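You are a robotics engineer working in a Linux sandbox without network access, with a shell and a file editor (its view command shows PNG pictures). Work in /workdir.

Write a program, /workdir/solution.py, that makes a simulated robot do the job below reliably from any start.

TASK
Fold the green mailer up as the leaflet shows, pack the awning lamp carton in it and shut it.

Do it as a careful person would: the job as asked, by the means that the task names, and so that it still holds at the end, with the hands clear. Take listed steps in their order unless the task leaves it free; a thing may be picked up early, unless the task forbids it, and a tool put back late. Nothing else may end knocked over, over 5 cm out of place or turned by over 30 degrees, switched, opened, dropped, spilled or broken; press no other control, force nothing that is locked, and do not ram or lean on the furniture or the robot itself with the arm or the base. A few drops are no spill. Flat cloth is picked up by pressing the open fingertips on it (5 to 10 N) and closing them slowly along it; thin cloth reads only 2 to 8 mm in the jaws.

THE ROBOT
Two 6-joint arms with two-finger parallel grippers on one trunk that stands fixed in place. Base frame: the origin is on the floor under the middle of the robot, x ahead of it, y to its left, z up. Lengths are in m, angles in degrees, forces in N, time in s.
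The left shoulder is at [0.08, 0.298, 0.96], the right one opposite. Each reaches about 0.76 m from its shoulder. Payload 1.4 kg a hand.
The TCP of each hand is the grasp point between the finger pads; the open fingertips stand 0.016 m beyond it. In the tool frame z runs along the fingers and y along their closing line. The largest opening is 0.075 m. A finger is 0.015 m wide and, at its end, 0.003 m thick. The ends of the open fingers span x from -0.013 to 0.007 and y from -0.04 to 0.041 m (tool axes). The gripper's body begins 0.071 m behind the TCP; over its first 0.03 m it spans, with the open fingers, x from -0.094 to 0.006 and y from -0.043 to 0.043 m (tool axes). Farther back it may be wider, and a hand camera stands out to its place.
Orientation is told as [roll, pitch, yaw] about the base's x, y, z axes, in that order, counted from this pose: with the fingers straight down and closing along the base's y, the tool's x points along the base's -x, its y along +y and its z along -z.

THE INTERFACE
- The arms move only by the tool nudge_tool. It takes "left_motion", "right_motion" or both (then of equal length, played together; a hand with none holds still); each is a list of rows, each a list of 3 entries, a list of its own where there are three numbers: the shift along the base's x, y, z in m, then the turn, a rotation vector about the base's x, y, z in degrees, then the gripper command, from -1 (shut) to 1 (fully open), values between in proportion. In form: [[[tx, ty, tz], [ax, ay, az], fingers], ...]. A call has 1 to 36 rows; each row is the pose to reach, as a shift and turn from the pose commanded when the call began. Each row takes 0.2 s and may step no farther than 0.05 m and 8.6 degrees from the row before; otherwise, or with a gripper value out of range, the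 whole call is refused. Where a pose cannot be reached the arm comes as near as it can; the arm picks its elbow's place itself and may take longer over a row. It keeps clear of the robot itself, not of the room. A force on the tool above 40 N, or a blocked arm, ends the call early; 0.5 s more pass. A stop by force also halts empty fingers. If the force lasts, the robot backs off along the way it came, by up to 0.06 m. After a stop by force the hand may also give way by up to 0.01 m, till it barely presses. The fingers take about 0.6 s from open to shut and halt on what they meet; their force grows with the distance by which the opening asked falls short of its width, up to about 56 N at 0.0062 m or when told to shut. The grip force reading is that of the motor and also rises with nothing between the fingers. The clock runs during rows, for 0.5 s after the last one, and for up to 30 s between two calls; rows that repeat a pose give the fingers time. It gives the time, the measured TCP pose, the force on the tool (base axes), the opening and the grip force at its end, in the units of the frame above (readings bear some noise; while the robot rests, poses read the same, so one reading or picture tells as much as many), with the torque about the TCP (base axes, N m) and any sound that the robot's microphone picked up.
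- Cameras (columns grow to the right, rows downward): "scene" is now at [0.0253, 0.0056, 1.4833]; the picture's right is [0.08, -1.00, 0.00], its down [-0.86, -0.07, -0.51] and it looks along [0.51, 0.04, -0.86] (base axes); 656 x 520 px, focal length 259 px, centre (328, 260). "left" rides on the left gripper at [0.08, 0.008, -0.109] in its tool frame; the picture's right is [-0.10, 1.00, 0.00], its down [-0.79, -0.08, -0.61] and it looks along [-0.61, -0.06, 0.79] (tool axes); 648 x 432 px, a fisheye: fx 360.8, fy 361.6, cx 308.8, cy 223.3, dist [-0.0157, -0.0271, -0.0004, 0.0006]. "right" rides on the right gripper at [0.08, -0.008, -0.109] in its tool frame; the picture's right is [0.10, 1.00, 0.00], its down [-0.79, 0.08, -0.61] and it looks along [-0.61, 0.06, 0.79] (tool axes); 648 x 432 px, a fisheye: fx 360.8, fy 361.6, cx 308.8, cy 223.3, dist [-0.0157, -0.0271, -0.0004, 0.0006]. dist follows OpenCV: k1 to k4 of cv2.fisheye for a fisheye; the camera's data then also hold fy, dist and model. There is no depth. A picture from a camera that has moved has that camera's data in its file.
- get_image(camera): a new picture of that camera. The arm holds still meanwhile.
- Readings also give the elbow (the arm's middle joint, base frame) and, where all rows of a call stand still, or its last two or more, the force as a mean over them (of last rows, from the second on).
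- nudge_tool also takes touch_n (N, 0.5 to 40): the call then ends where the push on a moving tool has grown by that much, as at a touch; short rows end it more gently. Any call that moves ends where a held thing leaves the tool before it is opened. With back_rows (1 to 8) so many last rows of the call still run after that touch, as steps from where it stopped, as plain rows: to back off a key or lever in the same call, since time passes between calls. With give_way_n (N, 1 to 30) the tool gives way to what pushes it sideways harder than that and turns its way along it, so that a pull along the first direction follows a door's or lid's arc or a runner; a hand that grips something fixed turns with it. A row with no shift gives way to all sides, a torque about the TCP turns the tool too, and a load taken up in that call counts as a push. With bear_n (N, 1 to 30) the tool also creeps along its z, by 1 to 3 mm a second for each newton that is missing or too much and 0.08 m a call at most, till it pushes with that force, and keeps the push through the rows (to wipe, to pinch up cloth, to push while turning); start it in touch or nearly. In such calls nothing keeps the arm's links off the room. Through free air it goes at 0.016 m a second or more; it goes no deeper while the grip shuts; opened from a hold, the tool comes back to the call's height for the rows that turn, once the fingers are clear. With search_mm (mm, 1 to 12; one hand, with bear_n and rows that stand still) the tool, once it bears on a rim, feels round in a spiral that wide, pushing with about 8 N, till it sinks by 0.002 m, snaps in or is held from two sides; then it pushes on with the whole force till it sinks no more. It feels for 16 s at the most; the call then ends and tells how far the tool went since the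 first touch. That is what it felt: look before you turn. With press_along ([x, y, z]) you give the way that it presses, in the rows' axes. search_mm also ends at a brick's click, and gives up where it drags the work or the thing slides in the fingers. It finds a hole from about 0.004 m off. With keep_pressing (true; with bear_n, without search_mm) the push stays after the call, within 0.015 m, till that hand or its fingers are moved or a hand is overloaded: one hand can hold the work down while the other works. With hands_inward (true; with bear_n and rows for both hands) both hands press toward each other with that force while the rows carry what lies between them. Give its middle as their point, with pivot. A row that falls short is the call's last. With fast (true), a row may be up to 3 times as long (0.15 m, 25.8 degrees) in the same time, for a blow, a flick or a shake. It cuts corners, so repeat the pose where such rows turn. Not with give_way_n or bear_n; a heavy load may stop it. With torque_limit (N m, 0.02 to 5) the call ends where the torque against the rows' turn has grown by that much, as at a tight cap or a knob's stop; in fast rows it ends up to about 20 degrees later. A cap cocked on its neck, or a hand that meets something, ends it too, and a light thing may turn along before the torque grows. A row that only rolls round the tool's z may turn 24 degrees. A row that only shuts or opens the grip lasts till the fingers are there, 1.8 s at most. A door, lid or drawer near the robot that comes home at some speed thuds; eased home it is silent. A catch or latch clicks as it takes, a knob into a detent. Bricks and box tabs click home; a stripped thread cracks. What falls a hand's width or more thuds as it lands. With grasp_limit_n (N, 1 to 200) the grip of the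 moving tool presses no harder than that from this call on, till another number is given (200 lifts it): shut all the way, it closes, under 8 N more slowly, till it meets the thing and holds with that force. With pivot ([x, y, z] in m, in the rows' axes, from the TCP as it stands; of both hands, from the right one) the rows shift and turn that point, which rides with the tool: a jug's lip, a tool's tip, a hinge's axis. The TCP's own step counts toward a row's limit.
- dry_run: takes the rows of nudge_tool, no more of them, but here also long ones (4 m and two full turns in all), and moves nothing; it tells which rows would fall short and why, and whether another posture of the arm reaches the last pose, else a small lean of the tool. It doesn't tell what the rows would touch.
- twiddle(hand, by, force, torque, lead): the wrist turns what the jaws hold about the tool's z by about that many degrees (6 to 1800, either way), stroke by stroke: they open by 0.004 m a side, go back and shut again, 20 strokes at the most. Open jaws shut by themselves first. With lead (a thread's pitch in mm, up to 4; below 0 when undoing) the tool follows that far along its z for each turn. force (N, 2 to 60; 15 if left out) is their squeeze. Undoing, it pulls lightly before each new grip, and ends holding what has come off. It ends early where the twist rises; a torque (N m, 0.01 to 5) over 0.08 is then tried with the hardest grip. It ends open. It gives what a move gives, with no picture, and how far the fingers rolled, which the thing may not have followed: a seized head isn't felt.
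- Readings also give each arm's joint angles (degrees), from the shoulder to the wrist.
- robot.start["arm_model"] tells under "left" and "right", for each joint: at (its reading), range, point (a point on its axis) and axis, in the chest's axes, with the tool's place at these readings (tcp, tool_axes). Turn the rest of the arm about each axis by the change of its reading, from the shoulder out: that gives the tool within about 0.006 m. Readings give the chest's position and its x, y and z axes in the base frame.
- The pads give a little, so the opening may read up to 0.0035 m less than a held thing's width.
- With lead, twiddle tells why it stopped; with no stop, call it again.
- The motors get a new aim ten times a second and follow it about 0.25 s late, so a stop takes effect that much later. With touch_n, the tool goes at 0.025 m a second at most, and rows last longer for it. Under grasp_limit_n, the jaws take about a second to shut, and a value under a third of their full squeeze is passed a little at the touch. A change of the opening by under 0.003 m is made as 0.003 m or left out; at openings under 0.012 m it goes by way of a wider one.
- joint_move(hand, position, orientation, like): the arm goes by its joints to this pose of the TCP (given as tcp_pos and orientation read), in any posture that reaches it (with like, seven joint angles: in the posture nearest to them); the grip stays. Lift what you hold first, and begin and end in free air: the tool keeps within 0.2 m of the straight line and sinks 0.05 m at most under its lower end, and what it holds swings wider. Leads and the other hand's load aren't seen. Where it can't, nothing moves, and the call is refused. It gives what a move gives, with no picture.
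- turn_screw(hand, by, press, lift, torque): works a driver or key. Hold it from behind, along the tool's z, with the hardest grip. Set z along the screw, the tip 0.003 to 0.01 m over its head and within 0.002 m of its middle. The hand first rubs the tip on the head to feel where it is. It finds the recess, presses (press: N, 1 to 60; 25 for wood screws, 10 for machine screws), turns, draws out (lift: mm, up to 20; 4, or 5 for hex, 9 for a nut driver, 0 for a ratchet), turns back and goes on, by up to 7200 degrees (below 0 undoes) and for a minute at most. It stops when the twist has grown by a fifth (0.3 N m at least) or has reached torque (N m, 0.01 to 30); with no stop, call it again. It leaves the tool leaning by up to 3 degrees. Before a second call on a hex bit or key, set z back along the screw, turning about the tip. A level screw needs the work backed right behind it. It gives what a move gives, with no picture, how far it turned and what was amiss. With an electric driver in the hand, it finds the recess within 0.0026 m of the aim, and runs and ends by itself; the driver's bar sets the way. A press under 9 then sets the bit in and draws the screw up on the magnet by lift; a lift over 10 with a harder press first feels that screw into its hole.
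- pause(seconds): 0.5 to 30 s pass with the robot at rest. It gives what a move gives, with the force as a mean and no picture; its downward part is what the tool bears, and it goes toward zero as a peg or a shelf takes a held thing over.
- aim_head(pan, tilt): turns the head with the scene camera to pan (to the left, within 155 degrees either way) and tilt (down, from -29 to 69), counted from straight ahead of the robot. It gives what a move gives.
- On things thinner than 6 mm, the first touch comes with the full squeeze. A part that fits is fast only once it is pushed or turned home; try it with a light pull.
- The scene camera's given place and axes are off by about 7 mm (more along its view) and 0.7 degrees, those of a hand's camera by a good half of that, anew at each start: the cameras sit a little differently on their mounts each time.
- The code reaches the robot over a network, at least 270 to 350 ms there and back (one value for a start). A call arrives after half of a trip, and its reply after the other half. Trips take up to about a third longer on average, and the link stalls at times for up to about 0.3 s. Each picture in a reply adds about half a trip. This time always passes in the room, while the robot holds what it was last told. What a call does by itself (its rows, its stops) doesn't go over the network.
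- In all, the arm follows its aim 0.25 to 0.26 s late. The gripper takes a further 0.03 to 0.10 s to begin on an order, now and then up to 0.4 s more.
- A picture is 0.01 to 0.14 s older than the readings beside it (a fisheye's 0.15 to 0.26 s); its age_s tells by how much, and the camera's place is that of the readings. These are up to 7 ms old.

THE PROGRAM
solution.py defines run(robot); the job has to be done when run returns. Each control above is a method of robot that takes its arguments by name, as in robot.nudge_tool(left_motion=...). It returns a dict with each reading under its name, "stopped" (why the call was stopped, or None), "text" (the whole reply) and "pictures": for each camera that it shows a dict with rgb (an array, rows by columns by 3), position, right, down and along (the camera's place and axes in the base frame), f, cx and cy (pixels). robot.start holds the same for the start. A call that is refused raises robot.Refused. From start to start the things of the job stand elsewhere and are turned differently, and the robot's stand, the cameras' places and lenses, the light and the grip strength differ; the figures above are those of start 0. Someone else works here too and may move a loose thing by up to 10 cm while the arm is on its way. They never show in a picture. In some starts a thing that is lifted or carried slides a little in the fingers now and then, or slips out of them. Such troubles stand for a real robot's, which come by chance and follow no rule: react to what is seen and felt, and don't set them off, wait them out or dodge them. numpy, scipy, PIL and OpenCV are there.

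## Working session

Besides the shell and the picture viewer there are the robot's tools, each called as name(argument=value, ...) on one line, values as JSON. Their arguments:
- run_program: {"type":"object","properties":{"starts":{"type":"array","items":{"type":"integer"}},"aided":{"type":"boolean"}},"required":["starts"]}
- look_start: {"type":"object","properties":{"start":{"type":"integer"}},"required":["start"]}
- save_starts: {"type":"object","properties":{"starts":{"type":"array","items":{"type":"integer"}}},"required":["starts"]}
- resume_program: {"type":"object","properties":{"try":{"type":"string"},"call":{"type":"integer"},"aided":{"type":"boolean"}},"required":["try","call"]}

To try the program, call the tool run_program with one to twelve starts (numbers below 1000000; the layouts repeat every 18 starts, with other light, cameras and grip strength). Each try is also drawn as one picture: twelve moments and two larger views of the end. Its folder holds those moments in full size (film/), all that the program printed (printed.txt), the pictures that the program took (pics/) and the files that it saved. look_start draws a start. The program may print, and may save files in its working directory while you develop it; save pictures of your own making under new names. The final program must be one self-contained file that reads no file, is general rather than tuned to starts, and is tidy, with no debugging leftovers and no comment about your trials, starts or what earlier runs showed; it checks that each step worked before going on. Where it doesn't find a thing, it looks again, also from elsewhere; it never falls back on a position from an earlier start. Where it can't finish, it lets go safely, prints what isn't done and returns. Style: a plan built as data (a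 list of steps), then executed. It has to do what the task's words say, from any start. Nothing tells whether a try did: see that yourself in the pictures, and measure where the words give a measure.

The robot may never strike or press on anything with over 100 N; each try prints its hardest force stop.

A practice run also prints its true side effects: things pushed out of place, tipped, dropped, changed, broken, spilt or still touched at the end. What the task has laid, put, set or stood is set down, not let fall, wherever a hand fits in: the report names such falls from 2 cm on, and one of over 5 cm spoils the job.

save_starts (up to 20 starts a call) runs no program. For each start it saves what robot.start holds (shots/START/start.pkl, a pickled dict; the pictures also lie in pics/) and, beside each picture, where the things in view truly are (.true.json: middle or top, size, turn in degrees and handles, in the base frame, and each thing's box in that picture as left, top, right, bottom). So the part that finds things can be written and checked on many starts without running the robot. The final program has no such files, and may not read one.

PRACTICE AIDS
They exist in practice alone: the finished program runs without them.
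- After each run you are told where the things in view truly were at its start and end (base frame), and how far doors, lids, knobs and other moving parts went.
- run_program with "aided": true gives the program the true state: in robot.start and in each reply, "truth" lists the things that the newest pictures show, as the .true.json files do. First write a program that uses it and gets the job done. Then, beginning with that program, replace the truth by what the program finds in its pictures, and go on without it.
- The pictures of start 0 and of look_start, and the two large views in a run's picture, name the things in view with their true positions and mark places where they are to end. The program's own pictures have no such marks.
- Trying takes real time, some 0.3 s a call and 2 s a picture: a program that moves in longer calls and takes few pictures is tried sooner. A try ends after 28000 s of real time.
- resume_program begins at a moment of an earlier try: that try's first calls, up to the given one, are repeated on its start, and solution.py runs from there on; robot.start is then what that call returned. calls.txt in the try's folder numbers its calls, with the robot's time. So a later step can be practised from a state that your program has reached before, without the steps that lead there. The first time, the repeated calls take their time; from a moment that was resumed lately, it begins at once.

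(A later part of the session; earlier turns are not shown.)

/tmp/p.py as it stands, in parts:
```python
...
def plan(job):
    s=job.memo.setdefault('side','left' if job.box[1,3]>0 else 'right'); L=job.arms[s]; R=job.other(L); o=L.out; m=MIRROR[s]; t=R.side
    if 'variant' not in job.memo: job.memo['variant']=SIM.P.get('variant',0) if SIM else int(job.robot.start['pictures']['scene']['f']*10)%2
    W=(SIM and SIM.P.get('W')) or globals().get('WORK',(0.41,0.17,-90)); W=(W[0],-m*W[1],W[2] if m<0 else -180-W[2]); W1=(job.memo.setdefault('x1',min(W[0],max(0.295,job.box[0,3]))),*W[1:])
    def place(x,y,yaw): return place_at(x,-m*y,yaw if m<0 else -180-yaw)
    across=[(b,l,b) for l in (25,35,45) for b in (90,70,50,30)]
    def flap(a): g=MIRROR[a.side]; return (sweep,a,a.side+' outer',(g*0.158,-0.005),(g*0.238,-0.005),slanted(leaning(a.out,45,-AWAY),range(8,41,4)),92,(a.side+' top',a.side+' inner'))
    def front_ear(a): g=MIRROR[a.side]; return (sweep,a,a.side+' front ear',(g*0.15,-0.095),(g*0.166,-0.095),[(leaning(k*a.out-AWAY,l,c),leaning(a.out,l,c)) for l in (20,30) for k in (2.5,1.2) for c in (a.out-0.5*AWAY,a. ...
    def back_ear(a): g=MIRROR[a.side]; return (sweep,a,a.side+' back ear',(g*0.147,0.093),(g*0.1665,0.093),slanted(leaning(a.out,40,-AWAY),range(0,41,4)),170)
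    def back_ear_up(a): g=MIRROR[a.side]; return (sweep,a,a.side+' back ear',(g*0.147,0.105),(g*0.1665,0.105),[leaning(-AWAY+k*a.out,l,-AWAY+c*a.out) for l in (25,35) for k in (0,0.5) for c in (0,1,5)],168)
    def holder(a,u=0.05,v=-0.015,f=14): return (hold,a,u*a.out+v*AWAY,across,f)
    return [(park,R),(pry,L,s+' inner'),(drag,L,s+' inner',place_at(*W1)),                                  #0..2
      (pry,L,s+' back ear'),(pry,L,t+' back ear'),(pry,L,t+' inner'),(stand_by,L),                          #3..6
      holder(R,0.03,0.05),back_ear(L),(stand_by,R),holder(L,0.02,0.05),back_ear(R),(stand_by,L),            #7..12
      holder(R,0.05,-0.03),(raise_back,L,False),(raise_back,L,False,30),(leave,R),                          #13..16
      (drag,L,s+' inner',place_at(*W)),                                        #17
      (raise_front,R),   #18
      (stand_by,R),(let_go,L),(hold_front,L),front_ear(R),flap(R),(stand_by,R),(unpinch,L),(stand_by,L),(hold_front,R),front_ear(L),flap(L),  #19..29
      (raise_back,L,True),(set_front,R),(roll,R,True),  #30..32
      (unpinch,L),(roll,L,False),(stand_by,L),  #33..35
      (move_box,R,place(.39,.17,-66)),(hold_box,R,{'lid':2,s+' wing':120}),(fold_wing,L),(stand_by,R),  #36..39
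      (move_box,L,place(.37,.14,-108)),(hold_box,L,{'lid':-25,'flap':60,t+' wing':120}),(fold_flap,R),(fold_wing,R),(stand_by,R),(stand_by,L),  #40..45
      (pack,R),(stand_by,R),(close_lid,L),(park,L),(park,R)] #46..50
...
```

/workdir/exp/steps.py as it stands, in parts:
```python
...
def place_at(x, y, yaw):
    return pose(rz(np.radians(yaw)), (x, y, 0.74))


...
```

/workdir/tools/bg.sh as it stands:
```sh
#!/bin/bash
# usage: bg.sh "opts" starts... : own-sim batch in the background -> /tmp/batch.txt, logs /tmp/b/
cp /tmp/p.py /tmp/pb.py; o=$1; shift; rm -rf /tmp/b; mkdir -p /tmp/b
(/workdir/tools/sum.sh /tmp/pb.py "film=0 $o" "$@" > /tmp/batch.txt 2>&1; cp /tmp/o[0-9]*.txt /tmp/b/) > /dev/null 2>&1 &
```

```bash
cd /workdir; sed -n 1,330p exp/steps.py
```

```text
def crease(name, angles={}):
    """A panel's crease in the mailer's frame: a point on it, and its direction."""
    parent, point, axis, _ = PANELS[name]
    M = fold(angles)[parent]
    return apply(M, vec(*point, CARD / 2)), M[:3, :3] @ vec(*axis, 0)


def steps(a, b, size):
    return np.linspace(a, b, int(np.ceil(abs(b - a) / size)) + 1)[1:]


def along(w, distance):
    return w.but(shift=distance * w.T[:3, 2])


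def slack(w):
    return w.but(push=(0, 0, 0), twist=(0, 0, 0))


def place_at(x, y, yaw):
    return pose(rz(np.radians(yaw)), (x, y, 0.74))


def rim_planes(outline):
    corners = cv2.convexHull(np.float32(outline))[:, 0].astype(float)
    edges = np.roll(corners, -1, 0) - corners
    normals = edges[:, ::-1] * (1, -1) / np.linalg.norm(edges, axis=1, keepdims=True)
    return normals, np.sum(normals * corners, 1)


RIMS = {name: rim_planes(panel[3]) for name, panel in PANELS.items()}


def beside(name, points):
    """How far outside a panel's rim points of the flat blank lie; below 0 on the panel."""
    return (points[:, :2] @ RIMS[name][0].T - RIMS[name][1]).max(1)


def card_clearance(placed, points):
    """How far points lie from the nearest panel."""
    local = {name: apply(inverse(M), points) for name, M in placed.items()}
    return np.min([np.hypot(np.maximum(beside(name, p), 0), p[:, 2] - CARD / 2) for name, p in local.items()], 0) - CARD / 2


def leaflet_clearance(foot, points):
    """How far points lie from the leaflet's board, which leans back from a foot line on the table."""
    local = apply(inverse(foot @ pose(rx(np.radians(60)))), points)
    outside = np.abs(local - (0, 0.15, -0.02)) - (0.21, 0.15, 0.02)
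    return np.linalg.norm(np.maximum(outside, 0), axis=1) + np.minimum(outside.max(1), 0)


def postures_of(job, arm, w):
    """The joint angles that an arm truly has at a way, and those that it is told."""
    q = solve(arm.side, job.box @ w.T)[0]
    return q, q - arm.offset + arm.strain(q, w.carried(job.box))


def room(job, arm, w, placed=None, whole=False, partner=None):
    """How much room an arm has at a way: to its joints' limits, the robot's body, the table, the other arm and the card."""
    other, turning = job.other(arm), solve(arm.side, job.box @ w.T)[1]
    q, told = postures_of(job, arm, w)
    centres, as_told = balls(arm.side, q, w.opening), balls(arm.side, told, w.opening)
    theirs = postures_of(job, other, partner) if partner else (other.joints + other.offset, other.aim)
    radius = BALL_RADIUS - (0 if whole else WORKING)
    found = [0.15 * min(turning, (told - JOINT_LOW).min(), (JOINT_HIGH - told).min(), 1.35 - abs(q[4])), body_clearance(arm.side, as_told),
             0.05 * (min(q[2], told[2]) + np.pi / 2 - FOREARM_BEND - 0.25),
             (centres[:, 2] - radius - job.box[2, 3]).min(), (leaflet_clearance(job.leaflet, centres) - BALL_RADIUS).min(),
             *[arm_clearance(a, balls(other.side, b, (partner or other).opening)) for a, b in zip((centres, as_told), theirs)]]
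    if placed:
        found.append((card_clearance(placed, apply(inverse(job.box), centres)) - radius).min())
    if placed and arm.load is not None:
        found.append(min(card_clearance(placed, apply(w.T, arm.load)).min() + 0.005, apply(w.T, arm.load)[:, 2].min()))
    return min(found)


def best_of(options, rooms_of, need=0.012):
    """The first option that leaves room enough everywhere, else the one that leaves most."""
    best, most = None, -np.inf
    for k, option in enumerate(options):
        least = np.inf
        for free in rooms_of(option):
            least = min(least, free)
            if least <= most:
                break
        if least > most:
            best, most, index = option, least, k
        if most >= need:
            break
    if (index or most < need) and len(options) > 14: print('   option', index, 'of', len(options), round(most, 3))
    return best


def first_with_room(job, arm, options, make, need=0.012):
    """`make` gives an option's ways, each with the crease angles that have changed by then."""
    return best_of(options, lambda o: (room(job, arm, w, fold({**job.angle, **angles})) for w, angles in make(o)), need)


def by_joints(job, arm, a, b):
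    """Ways from one way to another with the tool's place going straight and the wrist's joints turning evenly."""
    qa, qb = (solve(arm.side, job.box @ w.T)[0] for w in (a, b))
    count = int(max(gap(a.T, b.T)[0] / 0.045, np.abs(qb - qa).max() / 0.135)) + 1
    return [Way(pose(job.box[:3, :3].T @ forward(arm.side, qa + t * (qb - qa))[:3, :3], a.toward(b, t).T[:3, 3]),
                a.toward(b, t).opening) for t in np.arange(1, count + 1) / count]


def travel(job, arm, goal):
    """Takes the hand through free air, by the shortest of some detours that keeps it clear of everything."""
    if goal.opening < arm.opening - 0.01 and arm.load is None:
        job.go(arm, slack(job.now(arm)).but(opening=goal.opening), grip=200)
    here, placed = slack(job.now(arm)), fold(job.angle)

    def lifted(w, height, shift):
        return w.but(shift=UP * max(0, height - w.T[2, 3]) + shift)

    shifts = [vec(0, 0, 0), -0.05 * AWAY, 0.07 * arm.out - 0.03 * AWAY, 0.04 * AWAY]
    routes = [[here, lifted(here, h, a), lifted(goal, h, b), goal] for h in (0.08, 0.12, 0.16, 0.2, 0.25) for a in shifts for b in shifts]
    routes.sort(key=lambda r: sum(gap(a.T, b.T)[0] for a, b in zip(r, r[1:])))
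    ends = [(w.T[:3, 3], room(job, arm, w, placed, True)) for w in (here, goal)]
    best, most = None, -np.inf
    for route in routes:
        path, spare = [w for a, b in zip(route, route[1:]) for w in by_joints(job, arm, a, b)], 0.0
        for w in path:
            need = min([0.025] + [free - 0.002 + 0.15 * np.linalg.norm(w.T[:3, 3] - p) for p, free in ends])
            spare = min(spare, room(job, arm, w, placed, True) - need)
            if spare <= most:
                break
        if spare > most:
            best, most = path, spare
        if most == 0:
            break
    if most < 0 or min(f for _, f in ends) < 0.005: print('   travel spare', round(most, 3), [round(f, 3) for _, f in ends])
    job.go(arm, *best, step=0.047, degrees=8.2)


def park(job, arm):
    job.refresh()
    travel(job, arm, way(vec(0.23, -0.52 * MIRROR[arm.side], 0.94), leaning(vec(-1, 0, 0), 0, vec(-1, 0, 0)), OPEN).carried(inverse(job.box)))


def pry_way(name, option, z, lean, push=(0, 0, 0), opening=OPEN, inward=0.0):
    """The open hand over a flat panel, one fingertip just short of its crease and the other just beyond its end."""
    root, out, length, camera = STARTS[name]
    a = np.radians(option[1])
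    return way(root + (length + 0.006 - OPEN + inward) * out + (z + 0.006 * abs(np.sin(a))) * UP, leaning(out, lean, camera) @ ry(-a), opening, -out, push=push)


def pry_option(job, arm, name):
    return first_with_room(job, arm, [(tilt, slant) for tilt in (38, 33) for slant in range(0, 41, 4)], lambda o: [
        (pry_way(name, o, z, lean, -f * UP), {}) for z, lean, f in ((0.06, 3, 0), (0, 3, 0), (0, 3, 11), (0, -o[0], 11), (0.04, -o[0], 0))])


def pry(job, arm, name, again=3):
    """Starts a flat panel: one finger holds its root down, the other lifts its end by friction."""
    job.refresh()
    _, out, length, _ = STARTS[name]
    stiff = name == "front"
    option, variant = pry_option(job, arm, name), 1 if stiff else job.memo.get('variant', 0)

    def at(*args, **more):
        return pry_way(name, option, *args, **more)

    def tilted(leans, push, inward):
        return [at(CARD + 0.0025 * np.sin(np.radians(max(0, -a))), a, push, length, inward).but(opening=0) for a in leans]

    level = 3.0
    travel(job, arm, at(0.05, level))
    job.look(arm)
    job.go(arm, at(0.022, level), step=0.02)
    job.look(arm)
    force = min(PP['press'] if stiff else 11, *(0.054 / give(job, arm, at(0, a), UP) for a in (level, -option[0])))
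    press = -force * UP
    for _ in range(2):
        if job.go(arm, at(0.009, level), *[at(CARD, level, t * press) for t in (0, 0.2, 0.45, 0.7, 1, 1)], step=0.0035, must=False):
            break
    job.show('landed')
    if variant == 0:
        job.go(arm, *[at(CARD, a, press, length - 0.003, 0.003) for a in (1.2, 1.2, 0.6, 0.6)], grip=200)
        caught = job.go(arm, *tilted([0, -1.5, -4], press, 0.005), grip=round(0.42 * force, 1), must=False)
    else:
        caught = job.go(arm, *tilted([*np.arange(level, -2, -0.4), -2.8, -4], press, 0.003), grip=round(0.42 * force, 1), must=False)
    job.show('caught')
    if caught and arm.opening > 0.6 * length:
        job.go(arm, *tilted(np.linspace(-4, -option[0], 11), press - stiff * PP['push'] * out, 0.004), grip=round(0.42 * force + stiff * PP['more'], 1), must=False)
    print('   press', round(force, 1), option, variant)
    job.show('tilted')
    here = job.now(arm).but(opening=OPEN)
    here = here.but(shift=(OPEN - arm.opening + 0.004) / 2 * np.sign(here.T[:3, 1] @ out) * here.T[:3, 1])
    job.go(arm, here.but(push=0.5 * here.push * UP), slack(here).but(shift=0.005 * UP), slack(here).but(shift=0.04 * UP), at(0.07, -10), grip=200)
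    job.show('pried')
    job.refresh()
    if job.angle[name] < 8 and again:
        job.memo['variant'] = 1 - variant
        return pry(job, arm, name, again - 1)
    job.expect(job.angle[name] > 8, 'pry')


# Where a flat panel is started: a point on its crease, the way to its end, its length, and the camera's side.
STARTS = {"front": (vec(-0.035, -HALF_V, 0), -AWAY, 0.0629, -RIGHT),
          **{f"{side} inner": (s * INNER_U * RIGHT, s * RIGHT, 0.061, -AWAY) for side, s in MIRROR.items()},
          **{f"{side} back ear": (vec(s * EAR_U, 0.093, 0), s * RIGHT, 0.0624, -AWAY) for side, s in MIRROR.items()},
          **{f"{side} wing": (vec(s * WING_U, 0.208, 0), s * RIGHT, 0.0542, -AWAY) for side, s in MIRROR.items()}}


def holding(job, arm, spot, posture, force, against=(0, 0, 0)):
    """Shut fingers that press on the floor, no harder than the joints bear.
    A posture is the wrist's bearing (from the robot's side outward), its lean, and the camera's bearing."""
    toward, camera = (np.sin(a) * arm.out - np.cos(a) * AWAY for a in np.radians((posture[0], posture[2])))
    w = way(spot + 0.004 * UP, leaning(toward, posture[1], camera), 0, push=vec(*against) - UP)
    return w.but(push=w.push * min(force, 0.15 / np.abs(arm.strain(solve(arm.side, job.box @ w.T)[0], w.carried(job.box))).max()))


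def bear_down(job, arm, w, pace=0.025):
    """Lands and presses; the height at which the hand has come to rest tells how far to command it."""
    job.go(arm, slack(w).but(shift=0.016 * UP, pace=pace), slack(w).but(pace=GENTLE), *[w.but(push=f * w.push * UP) for f in (0.05, 0.15, 0.3, 0.45, 0.6)])
    for shares in ((0.7, 0.8, 0.9), (1,)):
        w = w.but(shift=(inverse(job.box) @ arm.measured() - w.T)[:3, 3] * UP)
        job.go(arm, *[w.but(push=f * w.push) for f in shares])
    arm.holding = arm.wanted()
    job.show('holds')


def hold(job, arm, spot, postures, force=10):
    """Presses the floor down with the fingertips."""
    job.refresh()
    w = first_with_room(job, arm, [holding(job, arm, spot, p, force) for p in postures], lambda w: [(w, {}), (slack(w).but(shift=0.08 * UP), {})])
    travel(job, arm, slack(w).but(shift=0.07 * UP))
    job.look(arm)
    bear_down(job, arm, w)


def let_go(job, arm):
    arm.holding = None
    here = job.now(arm)
    free = slack(here)
    top = first_with_room(job, arm, [free.but(shift=h * UP + d * (arm.out - AWAY)) for h in (0.12, 0.09, 0.06) for d in (0, 0.02)], lambda w: [(w, {})])
    job.go(arm, here.but(push=0.5 * here.push), free, free.but(shift=0.03 * UP), top)


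def spring(name, angle, start=0.0):
    """The moment with which a crease resists when it is folded on from where it rested."""
    length = {"front": 0.3, "back": 0.34, "lid": 0.28, "flap": 0.26, "ear": 0.058, "outer": 0.133, "top": 0.127, "wing": 0.12, "inner": 0.127}
    sense = np.sign(angle - start)
    bent = sense * angle - max(sense * start, 0.59 * (sense * angle - 15))
    return sense * STIFFNESS * length[name.split()[-1]] * np.radians(bent + min(5, bent))


STIFFNESS = 1.0
FINGER_PROFILE = np.array([(-0.07, -0.094, 0.027), (-0.055, -0.075, 0.025), (-0.033, -0.045, 0.016), (-0.0111, -0.026, 0.0073), (0.016, -0.0076, 0.0025)])
SHUT_FINGERS = np.array([(x, side * np.interp(z, *FINGER_PROFILE[:, [0, 2]].T), z - TIP) for z in np.linspace(-0.07, 0.016, 44)
                         for x in np.linspace(np.interp(z, *FINGER_PROFILE[:, :2].T), 0.006, 9) for side in (-1, 1)]
                        + [(x, y, z - TIP) for x in np.linspace(-0.094, 0.006, 6) for y in (-0.043, 0.043) for z in (-0.071, -0.08, -0.09)])


def behind(names, angles, point, R, sense=1):
    """Where the tip of shut fingers is when they touch panels from outside, as near to a point of the first as can be."""
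    placed = fold(angles)
    tip, normal = apply(placed[names[0]], point), sense * placed[names[0]][:3, 2]
    sunk = 0.0
    for name in names:
        points = apply(inverse(placed[name]), tip + SHUT_FINGERS @ R.T)
        sunk = max([sunk, *CARD / 2 + sense * (points[beside(name, points) < 0, 2] - CARD / 2)])
    return tip - sunk * normal, normal


def fold_along(job, arm, at, stages, fine, most=2.8, gain=1.0):
    """Follows a course in stages; `at` gives a loaded way and the direction in which it advances.
    Where the hand trails, the card is stiffer than thought, and it pushes harder."""

    def scaled(x):
        w, onward = at(x)
        return w.but(push=w.push + (gain - 1) * (w.push @ onward) * onward)

    for a, b in zip(stages, stages[1:]):
        ways = list(map(scaled, steps(a, b, fine)))
        for _ in range(3):
            if not job.go(arm, *ways, step=0.015, must=False):
                job.show('cut short')
                return
            goal, onward = at(b)
            short, force = (goal.T - inverse(job.box) @ arm.measured())[:3, 3] @ onward, goal.push @ onward
            J = onward @ job.box[:3, :3].T @ jacobian(arm.side, arm.joints + arm.offset)[:3]
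            missing = short / (J / JOINT_STIFFNESS @ J)
            job.show('stage'); print('      to', round(b), 'short', round(short * 1e3, 1), 'model', round(force, 1), 'gain', round(gain, 2), 'missing', round(missing, 1), 'dq', np.degrees(arm.aim - arm.joints).round(), job.reply[arm.side + '_wrist_force'])
            gain = np.clip(gain + np.clip(missing, -2, 2) * force / (force ** 2 + 6), 0.8, most)
            if short < 0.008 or gain >= most:
                break
            ways = [job.now(arm).toward(scaled(b), 0.5), scaled(b)]


def rock(job, arm, degrees=14):
    """Presses the raised lid down a little, so that the blank rocks on its back crease and the front comes off the table."""

    def at(spot, R, sunk):
        angles = {**job.angle, "back": job.angle["back"] - sunk}
        return way(behind(["lid"], angles, vec(*spot, CARD), R, -1)[0], R, 0)

    options = [((u * MIRROR[arm.side], v), leaning(toward, lean, toward)) for v in (0.17, 0.15) for u in (0.05, 0.03) for lean in (25, 35, 45)
               for toward in (unit(arm.out - AWAY), unit(0.5 * arm.out - AWAY))]
    option = options[first_with_room(job, arm, range(len(options)), lambda k: [
        (at(*options[k], sunk), {"back": job.angle["back"] - max(0, sunk)}) for sunk in (-25, 0, degrees)])]
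    travel(job, arm, at(*option, -25))
    job.look(arm)
    job.go(arm, *[at(*option, sunk) for sunk in steps(-25, degrees, 4)], step=0.008)
    job.show('rocked')
    return [at(*option, sunk) for sunk in steps(degrees, -20, 4)]


class Sweep:
    """The course of shut fingers that fold a panel from behind. They touch at `near`, or toward `far` while the table
    is in the way, and turn from the first of two postures to the last."""

    def __init__(self, job, names, near, far, start, to, postures):
        self.angle, self.names, self.near, self.far = dict(job.angle), names, vec(*near, 0), vec(*far, 0)
        self.start, self.to, self.postures = start, to, [pose(R) for R in postures]
        M = self.placed(start)[names[0]]
        outward = M[:3, :3] @ unit(self.far - self.near)
        self.flat = M[2, 2] > 0.8
        self.aside = unit(outward * (1, 1, 0)) if self.flat else unit(0.6 * outward - M[:3, 2] * (1, 1, 0))

    def angles(self, angle):
        return {**self.angle, self.names[0]: angle}

    def placed(self, angle):
        return fold(self.angles(angle))

    def end(self, angle):
        return apply(self.placed(angle)[self.names[-1]], self.far)
```

```bash
cd /workdir; sed -n 330,645p exp/steps.py
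```

```text
    def at(self, angle, loaded=True):
        R = blend(self.postures[0], self.postures[-1], max(0, angle - self.start) / (self.to - self.start))[:3, :3]
        lowest = 0.005 + self.flat * (angle < 90) * 0.85 * (self.end(min(angle, 60)) - self.end(self.start))[2]
        for t in np.linspace(0, 1, 25):
            tip, normal = behind(self.names, self.angles(angle), self.near + t * (self.far - self.near), R)
            if tip[2] >= lowest:
                break
        on_edge = np.clip(normal @ R[:, 2] / -0.3, 0, 1)
        toward = unit(normal - 0.65 * on_edge * (normal @ R[:, 2]) * R[:, 2])
        pivot, axis = crease(self.names[0], self.angle)
        lever = max(np.cross(tip + on_edge * (self.end(angle) - tip) - pivot, toward) @ axis, 0.03)
        moment = spring(self.names[0], angle, self.angle[self.names[0]])
        return way(np.maximum(tip, (-1, -1, 0.004)), R, 0, push=loaded * toward * moment / lever)

    def samples(self):
        return [(self.at(a), self.angles(a)) for a in np.linspace(self.to, self.start, 5)]

    def follow(self, job, arm, approach, wait=0):
        job.go(arm, *approach, *map(self.at, steps(self.start, self.start + 20, 7)), step=0.015)
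        job.show('started')
        fold_along(job, arm, lambda a: (self.at(a), unit(self.at(a).push)), [self.start + 20, *np.arange(self.to, self.start + 40, -35)[::-1]], 7)
        job.show('swept')
        if wait:
            job.note(job.robot.pause(seconds=wait))
        rest = rest_after(self.to) - 10
        free = self.at(rest, False)
        job.go(arm, *[self.at(a, False) for a in steps(self.to, rest, 25)], along(free, -0.03).but(shift=0.01 * UP), along(free, -0.04).but(shift=0.06 * UP), step=0.02)
        job.show('left')


def sweep(job, arm, name, near, far, postures, to, also=(), wait=0):
    """Shut fingers get behind a panel and fold it."""
    job.refresh()
    course = first_with_room(job, arm, [Sweep(job, (name, *also), near, far, job.angle[name], to, np.reshape(R, (-1, 3, 3))) for R in postures], lambda c: [
        *c.samples(), *[(c.at(c.start).but(shift=0.018 * c.aside + h * UP), {}) for h in (0, 0.05)]])
    under, aside = course.at(course.start, False), course.aside
    travel(job, arm, under.but(shift=0.018 * aside + 0.05 * UP))
    job.look(arm)
    approach = [under.but(shift=a * aside + b * UP, pace=c) for a, b, c in ((0.018, 0.015, STEADY), (0.013, 0.003, GENTLE), (0, 0, 0.006))]
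    course.follow(job, arm, slip_under(under, aside) if course.flat else approach, wait)


def raise_front(job, arm, to=148, start=33):
    """While the other hand rocks the blank backward, the fingers get under the front wall; then the other hand
    presses the floor down, and they fold the wall over."""
    job.refresh()
    helper, s = job.other(arm), MIRROR[arm.side]

    def course_of(u, lean, first, last):
        return Sweep(job, ["front"], (s * u, -0.119), (s * u, -0.1285), start, to,
                     [leaning(-AWAY, a, arm.out) @ ry(-np.radians(g)) for a, g in ((lean, first), (30, last))])

    def entry(c):
        R = c.postures[0][:3, :3]
        tips = [behind(c.names, c.angles(20), c.far + d * AWAY, R)[0] for d in np.arange(0, 0.06, 0.001)]
        return way(min(tips, key=lambda tip: abs((tip + SHUT_FINGERS @ R.T)[:, 2].min() - 0.001)) + 0.009 * AWAY, R, 0)

    def rooms_of(option):
        c, press = option
        yield from (room(job, helper, press, c.placed(a), partner=c.at(to)) for a in (to, 110, 90, 75, 60))
        yield from (room(job, arm, w, fold(angles), partner=press) for w, angles in c.samples())
        yield from (room(job, arm, entry(c).but(shift=-0.024 * AWAY + h * UP), partner=press) for h in (0.01, 0.05))

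    course, press = best_of([(course_of(u, lean, *slants), holding(job, helper, vec(s * (u - 0.008), PP['hv'], 0), posture, 21, -0.15 * AWAY))
                             for lean in (29, 22, 15) for u in (0.03, 0.0) for slants in ((20, 42), (28, 50), (15, 35))
                             for posture in ((80, 30, 60), (90, 35, 90), (70, 35, 70), (90, 44, 90), (80, 25, 40))], rooms_of, 0.015)
    under = entry(course)
    travel(job, arm, under.but(shift=-0.02 * AWAY + 0.07 * UP))
    job.look(arm)
    job.go(arm, under.but(shift=-0.027 * AWAY + 0.045 * UP))
    back_up = rock(job, helper)
    job.go(arm, under.but(shift=-0.024 * AWAY + 0.012 * UP), under.but(shift=0.006 * UP, pace=0.008), under.but(shift=-0.001 * UP, pace=GENTLE),
           *[under.but(shift=-0.001 * UP, push=t * (2.5 * AWAY - 4 * UP)) for t in (0.3, 0.7, 1)], step=0.015)
    job.show('under')
    job.go(helper, *back_up, step=0.008)
    job.box = job.box @ pose(p=((inverse(job.box) @ arm.measured() - under.T)[1, 3] + 0.009) * AWAY)
    travel(job, helper, slack(press).but(shift=0.07 * UP))
    bear_down(job, helper, press, 0.008)
    print('   box error', ((inverse(job.box) @ job.true_box)[:2, 3] * 1e3).round(1))
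    course.follow(job, arm, [job.now(arm).toward(course.at(start), t) for t in (0.3, 0.6, 1)], 30)
    job.go(helper, helper.holding.carried(inverse(job.box)).but(push=-14 * UP))
    helper.holding = helper.wanted()


def slanted(R, slants):
    return [R @ ry(-np.radians(a)) for a in slants]


# The course of a roll: all three creases together, the outer wall, the hand's lean, its push inward and down.
ROLL = np.array([(100, 30, 55, 0.3, 0), (140, 55, 55, 0.5, 0), (158, 72, 48, 1.2, 0.3), (178, 91, 30, 2.2, 0.8),
                 (205, 91, 18, 1, 1.8), (235, 91, 0, 0, 2), (270, 91, 0, 0, 2)])


def roll(job, arm, stay, v=-0.012):
    """One finger rolls the inner wall over the ears and down while the other raises the outer wall; then they squeeze it home."""
    job.refresh()
    names = outer, top, inner = [f"{arm.side} {n}" for n in ("outer", "top", "inner")]
    s, first = MIRROR[arm.side], vec(*(job.angle[n] for n in names))
    start = first.sum()

    def course(turned):
        return [np.interp(turned, ROLL[:, 0], column) for column in ROLL.T[1:]]

    def angles(turned):
        rise, done = course(turned)[0], min(1, (turned - start) / max(20, 150 - start))
        return dict(zip(names, (1 - done) * first * turned / start + done * vec(rise, (turned - rise) / 2, (turned - rise) / 2)))

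    def at(turned, slant, loaded=True):
        _, lean, inward, down = course(turned)
        R, placed = leaning(arm.out, lean, -AWAY) @ ry(-np.radians(slant)), fold(angles(turned))
        tip = behind([inner], angles(turned), vec(s * (INNER_U + 0.044), v, 0), R)[0]
        across = R[:, 1] * np.sign(R[:, 1] @ arm.out)
        to_wall = -apply(inverse(placed[outer]), tip)[2] / min(-1e-3, placed[outer][:3, 2] @ across)
        opening = np.interp(turned, (145, 165), (OPEN, min(OPEN, to_wall)))
        return way(tip, R, opening, -arm.out, push=-loaded * (inward * arm.out + down * UP))

    slant = first_with_room(job, arm, range(6, 35, 4), lambda g: [(at(start, g).but(shift=0.02 * arm.out), {})] + [
        (at(a, g), angles(a)) for a in (140, 160, 200, 235, 270)])
    beside_it = at(start, slant, False).but(shift=0.02 * arm.out)
    travel(job, arm, beside_it.but(shift=0.02 * arm.out + 0.03 * UP))
    job.look(arm)
    job.go(arm, beside_it, *[at(a, slant) for a in steps(start, 180, 7)], step=0.015, grip=20)
    job.show('over')
    job.go(arm, *[at(a, slant) for a in steps(180, 225, 6)], step=0.015)
    job.show('half')
    job.go(arm, *[at(a, slant) for a in steps(225, 270, 6)], *[at(270, slant).but(opening=0)] * 3, step=0.015)
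    job.show('squeezed')
    if arm.opening < 0.035:
        job.go(arm, *[at(270, slant, False).but(opening=0)] * 3, grip=200)
        job.show('hard')
    job.expect(0.004 < arm.opening < 0.015, 'roll')
    seat(job, arm)
    if not stay:
        unpinch(job, arm)


def seat(job, arm):
    """With a light grip the hand slides down the doubled wall, till the tabs sink into their slots."""
    here = slack(job.now(arm))
    for grip, force in ((6, 7), (4, 7), (10, 13), (20, 18), (6, 13)):
        job.go(arm, *[here.but(push=-f * force * UP, shift=-0.006 * f * UP) for f in (0, 0, 0.25, 0.5, 0.75, 1, 1, 1)], grip=grip)
        print('   seat', grip, force, [job.angles[arm.side + n] for n in (' outer', ' top', ' inner')], arm.opening, arm.squeeze)
        if job.angles[arm.side + ' top'] > 84:
            break
    job.go(arm, *[here.but(push=-4 * UP, shift=-0.003 * UP)] * 2, grip=200)
    job.show('seated')
    job.expect(job.angles[arm.side + ' top'] > 80, 'seat')


def slip_under(under, aside):
    """Ways by which shut fingers come down beside a raised edge and slide under it along the table."""
    low = under.but(shift=-0.002 * UP)
    return [under.but(shift=0.018 * aside + 0.015 * UP, pace=STEADY), low.but(shift=0.015 * aside, pace=GENTLE),
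            low.but(shift=0.015 * aside, push=-1.5 * UP), low.but(push=-UP - aside, pace=0.005)]


def unpinch(job, arm):
    arm.holding = None
    held = job.now(arm)
    here = slack(held).but(T=inverse(job.box) @ arm.measured())
    job.go(arm, held.toward(here, 0.5), here.but(push=-UP), here.but(opening=0.03), here.but(opening=0.03), along(here, -0.06).but(opening=0.03, shift=0.02 * UP), grip=200)
    job.show('let go')


def give(job, arm, w, direction):
    """How far the soft joints let the tool yield for each newton from a direction."""
    J = jacobian(arm.side, solve(arm.side, job.box @ w.T)[0])[:3]
    return np.linalg.norm((J / JOINT_STIFFNESS) @ J.T @ job.box[:3, :3] @ direction)


def relax(job, arm):
    """Takes the sideways strain out of an arm."""
    here = job.now(arm)
    job.go(arm, here.but(shift=(inverse(job.box) @ arm.measured() - here.T)[:3, 3] * (0.8, 0.8, 0)), step=0.01)


def rest_after(angle):
    return 0.59 * max(0, angle - 15)


def stand_by(job, arm):
    """Lifts a hand and takes it aside, out of the other's way."""
    job.refresh()
    if arm.holding:
        let_go(job, arm)
    travel(job, arm, first_with_room(job, arm, [way(0.24 * arm.out + v * AWAY + 0.15 * UP, leaning(arm.out - AWAY, 25, 0.3 * arm.out - AWAY), OPEN)
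                                                for v in (-0.04, 0, 0.04, 0.08)], lambda w: [(w, {})], 0.025))


def pinching(name, angles, slant, opening=0.0, deep=0.024, aside=0.0):
    """A hand whose jaws have a side panel's end between them; with slant the wrist lies toward the robot."""
    root, out, length, camera = STARTS[name]
    M = fold(angles)[name]
    return way(apply(M, root + (length - deep) * out + aside * AWAY + CARD / 2 * UP), M[:3, :3] @ aim(-out, camera) @ ry(-np.radians(slant)), opening)


def pinch(job, arm, around, low=False):
    """Takes a panel between the jaws; one that lies low is scooped up."""
    around = around.but(opening=0.056 if low else 0.036)
    aside = unit(-around.T[:3, 2] * (1, 1, 0)) if low else -around.T[:3, 2]
    travel(job, arm, around.but(shift=0.03 * aside + 0.04 * UP if low else 0.07 * aside))
    job.look(arm)
    if low:
        lowest = around.T[2, 3] + TIP * around.T[2, 2] - 0.03 * abs(around.T[2, 1]) - 0.007 * abs(around.T[2, 0])
        around = around.but(shift=(0.002 - lowest) * UP)
        job.go(arm, *slip_under(around, aside))
    else:
        job.go(arm, along(around, -0.04), around, step=0.02)
    job.go(arm, *[around.but(opening=0)] * 3, grip=200)
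    job.show('pinched')
    job.expect(-0.0005 < arm.opening < 0.006, 'pinch')
    job.refresh()


def drag(job, arm, name, goal):
    """Takes a started panel and draws the flat blank to a place by it."""
    job.refresh()
    moved = inverse(job.box) @ goal
    angle, slant = first_with_room(job, arm, [(a, g) for g in range(0, 41, 5) for a in (45, 52, 60)], lambda o: [
        (pinching(name, {**job.angle, name: o[0]}, o[1], 0.056).but(shift=h * UP).carried(M), {}) for h in (0, 0.04) for M in (np.eye(4), moved)])
    pinch(job, arm, pinching(name, {**job.angle, name: angle}, slant), True)
    shift_to(job, arm, goal)
    here, out = slack(job.now(arm)).but(opening=0.05), STARTS[name][1]
    job.go(arm, here, here.but(shift=0.025 * out + 0.015 * UP), here.but(shift=0.03 * out + 0.04 * UP))
    job.show('let go')


def shift_to(job, arm, goal):
    for _ in range(3):
        job.refresh()
        if gap(job.box, goal)[0] < 0.008 and gap(job.box, goal)[1] < 0.035:
            break
        job.go(arm, job.now(arm).carried(inverse(job.box) @ goal), step=0.02)
        job.show('dragged')
    job.refresh()


def hold_front(job, arm, angle=80, force=5, goal=None):
    """Pinches the front wall, draws the mailer to a place by it, and presses it on the table."""
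    job.refresh()
    moved = np.eye(4) if goal is None else inverse(job.box) @ goal

    def at(option, angle, opening=0):
        u, a, camera = option[0], np.radians(option[1]), option[2] * arm.out
        M = fold({"front": angle})["front"]
        return way(apply(M, u * arm.out + vec(0, 0.023 - LID_V, CARD / 2)), M[:3, :3] @ aim(np.cos(a) * AWAY - np.sin(a) * arm.out, camera), opening)

    def rooms_of(o):
        yield from (room(job, arm, along(at(o, job.angle["front"], 0.036), d), fold(job.angle)) for d in (0, -0.07))
        yield room(job, arm, at(o, angle).but(push=-force * UP).carried(moved))

    option = best_of([(u, a, c) for a in (32, 24, 40, 16) for u in (0.05, 0.035) for c in (-1, 1)], rooms_of)
    print('   front hold', option)
    pinch(job, arm, at(option, job.angle["front"]))
    if goal is not None:
        shift_to(job, arm, goal)
    job.go(arm, *[at(option, angle).but(push=-f * force * UP) for f in (0, 0.4, 0.8, 1)])
    arm.holding = arm.wanted()
    job.show('holds')


def set_front(job, arm, angle=93):
    """Turns the pinched front wall upright, so that its ears lie on the floor, and lets it go."""
    job.refresh()
    held = job.now(arm)
    job.go(arm, *[held.carried(about(*crease("front"), a)) for a in steps(0, angle - job.angle["front"], 4)], step=0.01)
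    job.show('upright')
    unpinch(job, arm)


def ear_hold(name, angles, slant, opening, deep=0.0):
    """A hand about a back ear, its fingers slanting from the ear's length toward the wall's top."""
    M, s = fold(angles)[name], MIRROR[name.split()[0]]
    a = np.radians(slant)
    R = M[:3, :3] @ aim(vec(-s * np.cos(a), -np.sin(a), 0), vec(s * np.sin(a), -np.cos(a), 0))
    return way(apply(M, vec(s * (EAR_U + 0.04), HALF_V + 0.03, CARD / 2)) + (0.008 + deep) * R[:, 2], R, opening)


def raise_back(job, arm, stay, wait=0, goal=None):
    """Pinches a back ear and turns the back wall up by it; to stay, presses the ear down on the floor."""
    job.refresh()
    name, start = arm.side + " back ear", dict(job.angle)

    def angles(t, option):
        return {**start, "back": (1 - t) * start["back"] + t * option[0], name: start[name] + min(1, 2 * t) * (option[1] - start[name])}

    def at(t, option, loaded=True):
        moment = spring("back", angles(t, option)["back"], start["back"])
        w = ear_hold(name, angles(t, option), option[2], 0)
        press = -loaded * stay * min(1, 4 * t) * (0.25 + 0.75 * t ** 6) * min(STAND, 0.055 / give(job, arm, w, UP)) * UP
        return w.but(push=press, twist=loaded * RIGHT * moment * (1 - stay * t ** 6) + np.cross(-0.05 * arm.out, press))

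    options = [(wall, ear, slant) for wall in ((90,) if stay else (91, 84, 77, 70, 60, 50)) for ear in ((min(start[name], 88), 80, 72) if stay else (90, 60, 35)) for slant in (range(48, 23, -4) if stay else range(56, -9, -8))]
    option = first_with_room(job, arm, options, lambda o: [
        (along(at(0, o), -0.06).but(opening=0.04), {}), (at(0, o).but(opening=0.04), {}), (at(1, o), angles(1, o))], need=0.008 if stay else 0.012)
    print('   stroke', option)
    pinch(job, arm, at(0, option, False))
    path = [at(t, option) for t in steps(0, 1, 0.05)]
    job.go(arm, *path, path[-1], step=0.015)
    job.show('stands')
    arm.holding = arm.wanted() if stay else None
    if not stay:
        if wait:
            job.note(job.robot.pause(seconds=wait))
        rest = max(0, (rest_after(option[0]) * (1 + wait / 240) - start["back"]) / (option[0] - start["back"]))
        job.go(arm, *[at(t, option, False) for t in steps(1, rest, 0.15)], step=0.015)
        unpinch(job, arm)


STAND = 16
PP = dict(press=14, push=3.5, more=2.6, hv=0.026, tuck=116)
PP.update({k[1:]: v for k, v in SIM.P.items() if k[0] == '_'} if SIM else {})
```

```bash
cd /workdir; cat exp/end.py
```

```text
def fold_flap(job, arm, to=118):
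    """Pinches the tuck flap by its corner and turns it over, while the lid leans back."""
    job.refresh()
    start = dict(job.angle)

    def angles(t, option):
        return {**start, "flap": start["flap"] + t * (to - start["flap"]), "lid": start["lid"] + t * (option[0] - start["lid"])}

    def at(t, option, loaded=True):
        now, slant = angles(t, option), np.radians(option[1])
        placed, pointing = fold(now), -np.cos(slant) * AWAY - np.sin(slant) * arm.out
        tip = apply(placed["flap"], 0.066 * arm.out + vec(0, 0.292, CARD / 2))
        flap, lid = (loaded * spring(name, now[name], start[name]) for name in ("flap", "lid"))
        push = placed["lid"][:3, 2] * (lid - flap) / (FLAP_V - LID_V)
        return way(tip, placed["flap"][:3, :3] @ aim(pointing, option[2] * np.cross(pointing, UP)), 0, push=push,
                   twist=flap * RIGHT + np.cross((crease("flap", now)[0] - tip) * (0, 1, 1), push))

    options = [(lid, slant, camera) for lid in (-15, -22, -30) for slant in (70, 55, 80) for camera in (-1, 1)]
    option = first_with_room(job, arm, options, lambda o: [
        (along(at(0, o), -0.07).but(opening=0.036), {}), *[(at(t, o), angles(t, o)) for t in (1, 0.5, 0)]], 0.018)
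    print('   flap', option)
    pinch(job, arm, at(0, option, False))
    job.go(arm, *[at(t, option) for t in steps(0, 1, 0.05)], step=0.015)
    job.show('folded')
    job.go(arm, *[at(t, option, False) for t in steps(1, (rest_after(to) - start["flap"]) / (to - start["flap"]), 0.06)], step=0.015)
    unpinch(job, arm)


def fold_wing(job, arm, wait=10):
    """One finger turns a wing from behind; then the other gets behind the lid, and they squeeze the two together."""
    job.refresh()
    name, start = arm.side + " wing", dict(job.angle)

    def angles(angle):
        return {**start, name: angle, "lid": start["lid"] + np.interp(angle, (0, 25, 60, 85, 105), (0, 11, 11, 6, 0))}

    def at(angle, option, loaded=True):
        lean, camera, turned = option
        placed = fold(angles(angle))
        a, behind_lid = np.radians(turned * np.interp(angle, (120, 165), (1, 0))), -placed["lid"][:3, 2]
        down = -placed["lid"][:3, 1]
        level = np.cos(a) * arm.out + np.sin(a) * behind_lid
        R = aim(np.cos(np.radians(lean)) * down - np.sin(np.radians(lean)) * level, camera * down - 0 * level)
        touch = apply(placed[name], (WING_U + np.interp(angle, (0, 90, 140), (0.04, 0.04, 0.034))) * arm.out + 0.205 * AWAY)
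        normal = placed[name][:3, 2]
        across = R[:, 1] * np.sign(R[:, 1] @ behind_lid)
        tip = touch - normal * max(0, (FINGER_END * (1, np.sign(R[:, 1] @ -across), 1) @ R.T @ normal).max())
        to_lid = apply(inverse(placed["lid"]), tip)[2] / (across @ behind_lid)
        opening = np.clip(to_lid + np.interp(angle, (85, 100, 120), (0.03, 0.008, 0)), 0.008, OPEN) if angle > 85 else OPEN
        push = loaded * spring(name, angle, start[name]) / 0.04 * normal
        return way(tip, R, opening, -behind_lid, push=push - (angle > 100) * (push @ behind_lid) * behind_lid)

    options = [(lean, camera, turned) for turned in (15, 8, 0) for lean in (80, 70, 60, 50, 40) for camera in (1, -1)]
    option = first_with_room(job, arm, options, lambda o: [
        (at(start[name], o).but(shift=0.03 * arm.out + 0.012 * AWAY), {}), *[(at(a, o), angles(a)) for a in (170, 130, 90, 45)]])
    print('   wing', option)
    first = at(start[name], option, False).but(shift=0.012 * AWAY)
    travel(job, arm, first.but(shift=0.04 * arm.out))
    job.look(arm)
    job.go(arm, first, *[at(a, option) for a in steps(start[name], 100, 8)], step=0.012, grip=25)
    job.show('turned')
    job.go(arm, *[at(a, option) for a in steps(100, 165, 6)], *[at(170, option, False).but(opening=0)] * 3, step=0.012)
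    job.show('squeezed')
    job.expect(0.003 < arm.opening < 0.016, 'wing')
    job.note(job.robot.pause(seconds=wait))
    free = at(85, option, False)
    job.go(arm, *[at(a, option, False) for a in steps(170, 85, 12)], free.but(shift=0.03 * arm.out), step=0.015, grip=200)
    job.show('left')


FINGER_END = np.array([(x, y, 0) for x in (-0.0076, 0.006) for y in (0, 0.0025)])


def close_lid(job, arm, half=45, turned=52, entered=70):
    """One finger presses on the tuck flap and so lowers the lid, while the second keeps it from springing up. The other hand
    backs the box up, and the flap is turned in behind the front wall. At last the lid is pressed home.
    The lid's slope counts from upright."""
    job.refresh()
    start, helper = dict(job.angle), job.other(arm)
    first, rest = start["lid"] + start["back"] - 90, start["flap"]

    def angles(slope):
        return {**start, "lid": slope + 90 - start["back"], "flap": np.interp(slope, (first, 15, half, turned), (rest, rest + 8, rest + 12, PP['tuck']))}

    def axes(lean, option):
        return aim(about(vec(0, 0, 0), RIGHT, lean)[:3, :3] @ -UP - np.tan(np.radians(option[2])) * arm.out, arm.out)

    def at(slope, option, loaded=True):
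        now = angles(slope)
        placed = fold(now)
        R = axes(np.clip(slope + now["flap"] / 2 - 90, np.interp(slope, (10, 45), (option[1], 5)), 30), option)
        front = apply(placed["flap"], option[0] * arm.out + (FLAP_V + 0.034) * AWAY)
        span = (0.002 + apply(inverse(placed["lid"]), front)[2]) / abs(R[:, 1] @ placed["lid"][:3, 2])
        levers = [np.cross(RIGHT, front - crease(name, now)[0]) for name in ("lid", "flap")]
        push = np.linalg.solve([*levers, RIGHT], [spring(name, now[name], start[name]) for name in ("lid", "flap")] + [0])
        return way(front, R, span if slope >= half else at(half, option).opening, -AWAY, push=loaded * push, pace=0.008)

    def pressing(slope, force):
        M = fold(angles(slope))["lid"]
        return way(apply(M, option[0] * arm.out + (FLAP_V - 0.025) * AWAY), axes(np.interp(slope, (entered, 85), (28, 10)), option), 0.06, AWAY, push=force * M[:3, 2], pace=GENTLE)

    def backing(option, posture):
        tip = apply(fold(start)["back"], option[0] * arm.out + posture[2] * helper.out + vec(0, HALF_V + 0.05, -0.006))
        return way(tip, leaning(np.sin(np.radians(posture[0])) * helper.out - np.cos(np.radians(posture[0])) * AWAY, posture[1], helper.out), 0)

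    def rooms_of(both):
        yield room(job, helper, backing(*both).but(push=-6 * AWAY), partner=at(turned, both[0]).but(shift=0.012 * AWAY)) - 0.004
        yield from (room(job, helper, backing(*both).but(shift=h * (UP + 0.5 * AWAY)), fold(angles(half)), partner=at(half, both[0])) for h in (0, 0.05))
        yield from (room(job, arm, at(a, both[0]), fold(angles(a))) for a in (first, entered, turned, 30))

    option, posture = best_of([((u, lean, slant), (bearing, slope, aside)) for aside in (0.005, 0.014) for u in (-0.02, -0.035) for lean, slant in ((14, 18), (22, 18), (14, 28), (22, 28))
                               for bearing in (120, 110, 130) for slope in (45, 55)], rooms_of)
    print('   close', option, posture)
    above, stop = at(first, option, False), backing(option, posture)
    travel(job, arm, above.but(shift=0.03 * UP, pace=FAST))
    job.look(arm)
    job.go(arm, above.but(shift=0.008 * UP), *[at(a, option) for a in steps(first, half, 3)], grip=200)
    job.show('lowered')
    job.refresh()
    travel(job, helper, stop.but(shift=0.05 * UP + 0.025 * AWAY))
    job.look(helper)
    job.go(helper, stop.but(shift=0.012 * AWAY), stop, step=0.008)
    job.show('backs')

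    def backed(*ways):
        paths = {arm: ways, helper: [stop.but(push=-max(0, w.push[1] + 0.1 * (w.push[2] - 1.2)) * AWAY) for w in ways]}
        job.expect(job.move({a: [w.carried(job.box) for w in path] for a, path in paths.items()}), 'stopped')

    backed(*[at(a, option) for a in steps(half, turned, 0.5)])
    job.show('turned')
    backed(*[at(a, option) for a in steps(turned, entered, 1)])
    job.show('entered')
    backed(*[pressing(entered + 1, 3)] * 2)
    job.go(arm, *[pressing(a, 4) for a in steps(entered + 1, 90, 2)], pressing(90, 8))
    job.show('shut')
    job.go(helper, stop.but(shift=0.012 * AWAY), stop.but(shift=0.06 * UP + 0.025 * AWAY))
    job.note(job.robot.pause(seconds=30))
    job.go(arm, pressing(90, 0), pressing(90, 0).but(shift=0.06 * UP, pace=FAST))
    job.show('left')


def hold_box(job, arm, later, force=16):
    """Presses the floor of the finished box down, clear of where the lid and its wings get to."""
    job.refresh()
    w = first_with_room(job, arm, [holding(job, arm, 0.015 * arm.out + v * AWAY, (b, lean, b + c), force) for v in (-0.018, -0.01, -0.002)
                                   for lean in (28, 22) for b in (25, 50, 70) for c in (-30, 0, 30)], lambda w: [(w, later), (slack(w).but(shift=0.08 * UP), {})], 0.012)
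    travel(job, arm, slack(w).but(shift=0.08 * UP))
    job.look(arm)
    bear_down(job, arm, w)


def move_box(job, arm, goal):
    """Draws the finished box to a place by the wall that the hand has, or else by its front wall."""
    if arm.opening > 0.015:
        hold_front(job, arm, 90, 0)
    arm.holding = None
    job.go(arm, job.now(arm).but(push=-2 * UP))
    shift_to(job, arm, goal)
    unpinch(job, arm)


def grasp_side(job,arm):
    job.refresh()
    w = way(0.105 * arm.out + vec(0, -0.012, 0.02), leaning(arm.out, 0, -AWAY) @ ry(-np.radians(20)), 0)
    travel(job, arm, along(w, -0.07).but(opening=0.036))
    job.look(arm)
    job.go(arm, w.but(opening=0.036), w, w, w, grip=200)


CARTON = vec(0.13, 0.052, 0.032)
CARTON_POINTS = np.array([(x, y, z) for x in (-1, -0.5, 0, 0.5, 1) for y in (-1, 1) for z in (-1, 1)]) * CARTON / 2
HALF_TURNS = [pose(rz(a)) for a in (0, np.pi)]

# Grips across the carton's width, in its frame: the hand's lean along it, its place along it, and the camera's side.
CARTON_GRIPS = [way(vec(shift, 0, 0.002 - 0.008 * np.cos(np.radians(lean))), leaning(-RIGHT, lean, camera * RIGHT), OPEN)
                for lean, shift, camera in ((24, -0.02, -1), (32, -0.02, -1), (24, -0.008, -1), (12, -0.02, -1), (0, 0.015, 1),
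                                            (15, 0, 1), (30, -0.01, 1), (42, -0.025, -1), (42, -0.025, 1))]


def carton_move(job, arm, goals, skews=((0, 0),), need=0.01):
    """How much room a hand has to take the carton and set it down, with its grip and its ways there.
    The jaws may be tilted and turned a little against the carton, which then settles in them."""
    placed, found = fold(job.angle), []

    def rooms_of(w):
        return (room(job, arm, w.but(shift=h * UP), placed) for h in (0, 0.06))

    for grip in CARTON_GRIPS:
        takes = [grip.carried(inverse(job.box) @ job.carton @ H @ pose(rz(np.radians(b)) @ rx(np.radians(a)))) for a, b in skews for H in HALF_TURNS]
        puts = [grip.but(opening=0.062).carried(inverse(job.box) @ goal @ H) for goal in goals for H in HALF_TURNS]
        take, put = (best_of(ways, rooms_of, need) for ways in (takes, puts))
        found.append((min(*rooms_of(take), *rooms_of(put)), grip, take, put))
        if found[-1][0] >= need:
            break
    return max(found, key=lambda f: f[0])


def move_carton(job, arm, grip, take, put):
    """Takes the carton and sets it down."""
    on_carton = take.carried(inverse(job.carton) @ job.box)
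    travel(job, arm, take.but(shift=0.06 * UP))
    job.look(arm)
    take = on_carton.carried(inverse(job.box) @ job.carton)
    job.go(arm, take.but(shift=0.03 * UP), take, step=0.012)
    job.go(arm, *[take.but(opening=0)] * 3, grip=9)
    job.expect(arm.opening > 0.045, 'carton')
    job.show('taken')
    job.go(arm, take.but(shift=0.06 * UP, opening=0), step=0.02)
    arm.load, held = apply(inverse(grip.T), CARTON_POINTS), put.but(opening=0)
    travel(job, arm, held.but(shift=0.085 * UP))
    job.expect(arm.opening > 0.045, 'carton')
    job.look(arm)
    job.go(arm, held.but(shift=0.08 * UP), held.but(shift=0.012 * UP), held.but(push=-UP, pace=GENTLE), step=0.015)
    job.show('set')
    arm.load = None
    job.go(arm, put, put, put.but(shift=0.06 * UP), grip=200, step=0.02)
    job.show('left')
    print('   carton', (1e3 * (inverse(job.true_box) @ job.carton)[:3, 3]).round())


def draw_carton(job, arm):
    """Shut fingers reach over the carton's far edge and draw it toward the shoulder."""
    inward = unit((arm_base(arm.side) - job.carton[:3, 3]) * (1, 1, 0))
    near = np.sign(inward @ job.carton[:3, :3])

    def at(option, distance, force=0):
        tip = apply(job.carton, vec(0.032, -CARTON[1] / 2, 0) * near + 0.012 * UP) - 0.018 * inward
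        R = leaning(inward, option[0], inward) @ rz(np.radians(option[1]))
        return way(tip + distance * inward, R, 0, push=force * (0.4 * inward - UP)).carried(inverse(job.box))

    option = first_with_room(job, arm, [(lean, roll) for lean in range(30, 76, 3) for roll in (0, 45, -45, 70, -70)], lambda o: [
        (at(o, d, 2).but(shift=h * UP), {}) for d in (0, 0.08) for h in (0, 0.025)], 0.008)
    travel(job, arm, at(option, 0).but(shift=0.025 * UP))
    job.look(arm)
    job.go(arm, at(option, 0).but(shift=0.02 * UP), at(option, 0).but(pace=GENTLE), at(option, 0, 2), at(option, 0.08, 2),
           at(option, 0.08), at(option, 0.075).but(shift=0.05 * UP), step=0.012)
    job.show('drawn')
    print('   carton', (1e3 * job.carton[:3, 3]).round(), round(np.degrees(np.arctan2(*job.carton[1::-1, 0]))), option)


def set_aside(job, arm):
    """Brings the carton to a bare place beside the work, or at least nearer."""
    move = carton_move(job, arm, job.bare_places(arm), [(0, 0), *[(a, b) for a in (0, -12, 12) for b in (-15, 15)]])
    print('   aside', round(move[0], 3))
    if move[0] > 0.008:
        move_carton(job, arm, *move[1:])
    else:
        draw_carton(job, arm)


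def pack(job, arm):
    for _ in range(5):
        job.refresh()
        free, *move = carton_move(job, arm, [job.box @ pose(p=(0, v, CARD + CARTON[2] / 2)) for v in (-0.004, -0.01)], need=0.008)
        print('   packing', round(free, 3))
        if free > 0.004:
            return move_carton(job, arm, *move)
        set_aside(job, arm)
    job.expect(False, 'pack')
```

```bash
cd /workdir; python3 - <<'E'
s=open('exp/m6.py').read()
s=s.replace("(pry,L,s+' inner'),(drag,L,s+' inner',place_at(*W1)),   ","(pry,L,s+' back ear'),(drag,L,s+' back ear',place_at(*W1)),")
s=s.replace("(pry,L,s+' back ear'),(pry,L,t+' back ear'),(pry,L,t+' inner'),(stand_by,L),","(pry,L,s+' inner'),(pry,L,t+' back ear'),(pry,L,t+' inner'),(stand_by,L),")
open('exp/m6.py','w').write(s)
E
grep -n "pry" exp/m6.py | cut -c1-140; tools/bx.sh /tmp/p.py exp/steps.py exp/end.py exp/m6.py; tools/bg.sh "err=0.001 range=[0,19]" 0 2 3 4 5 6 7 8 9 10 11 12 13 14 15 16 17; tools/rs.sh 035_start25 237 "RANGE=(32,99)" exp/steps.py exp/end.py exp/m6.py; grep -n "==\|^\[23[0-9]\]" runs/035_start25/log.txt | tail -12; python3 -c "import ast;ast.parse(open('solution.py').read())"
```

```text
13:    return [(park,R),(pry,L,s+' back ear'),(drag,L,s+' back ear',place_at(*W1)),                               #0..2
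14:      (pry,L,s+' inner'),(pry,L,t+' back ear'),(pry,L,t+' inner'),(stand_by,L),                          #3..6
81:== 30 raise_back left 
85:[231] pinched 481s @436,173,-84 l[-104,68,45]w2 r[37,-75,41]w3 
86:[233] stands 486s @436,173,-84 l[-108,33,31]w2 r[37,-75,41]w3 back=92
87:== 31 set_front right 
88:[235] upright 488s @437,173,-84 l[-108,33,31]w2 r[37,-67,41]w3 front=92
89:[237] let go 491s @437,173,-84 l[-108,33,31]w2 r[59,-56,115]w29 front=89
90:== 32 roll right 
96:== 33 unpinch left 
98:== 34 roll left 
105:== 35 stand_by left 
106:== 36 move_box right 
109:== 37 hold_box right 
```

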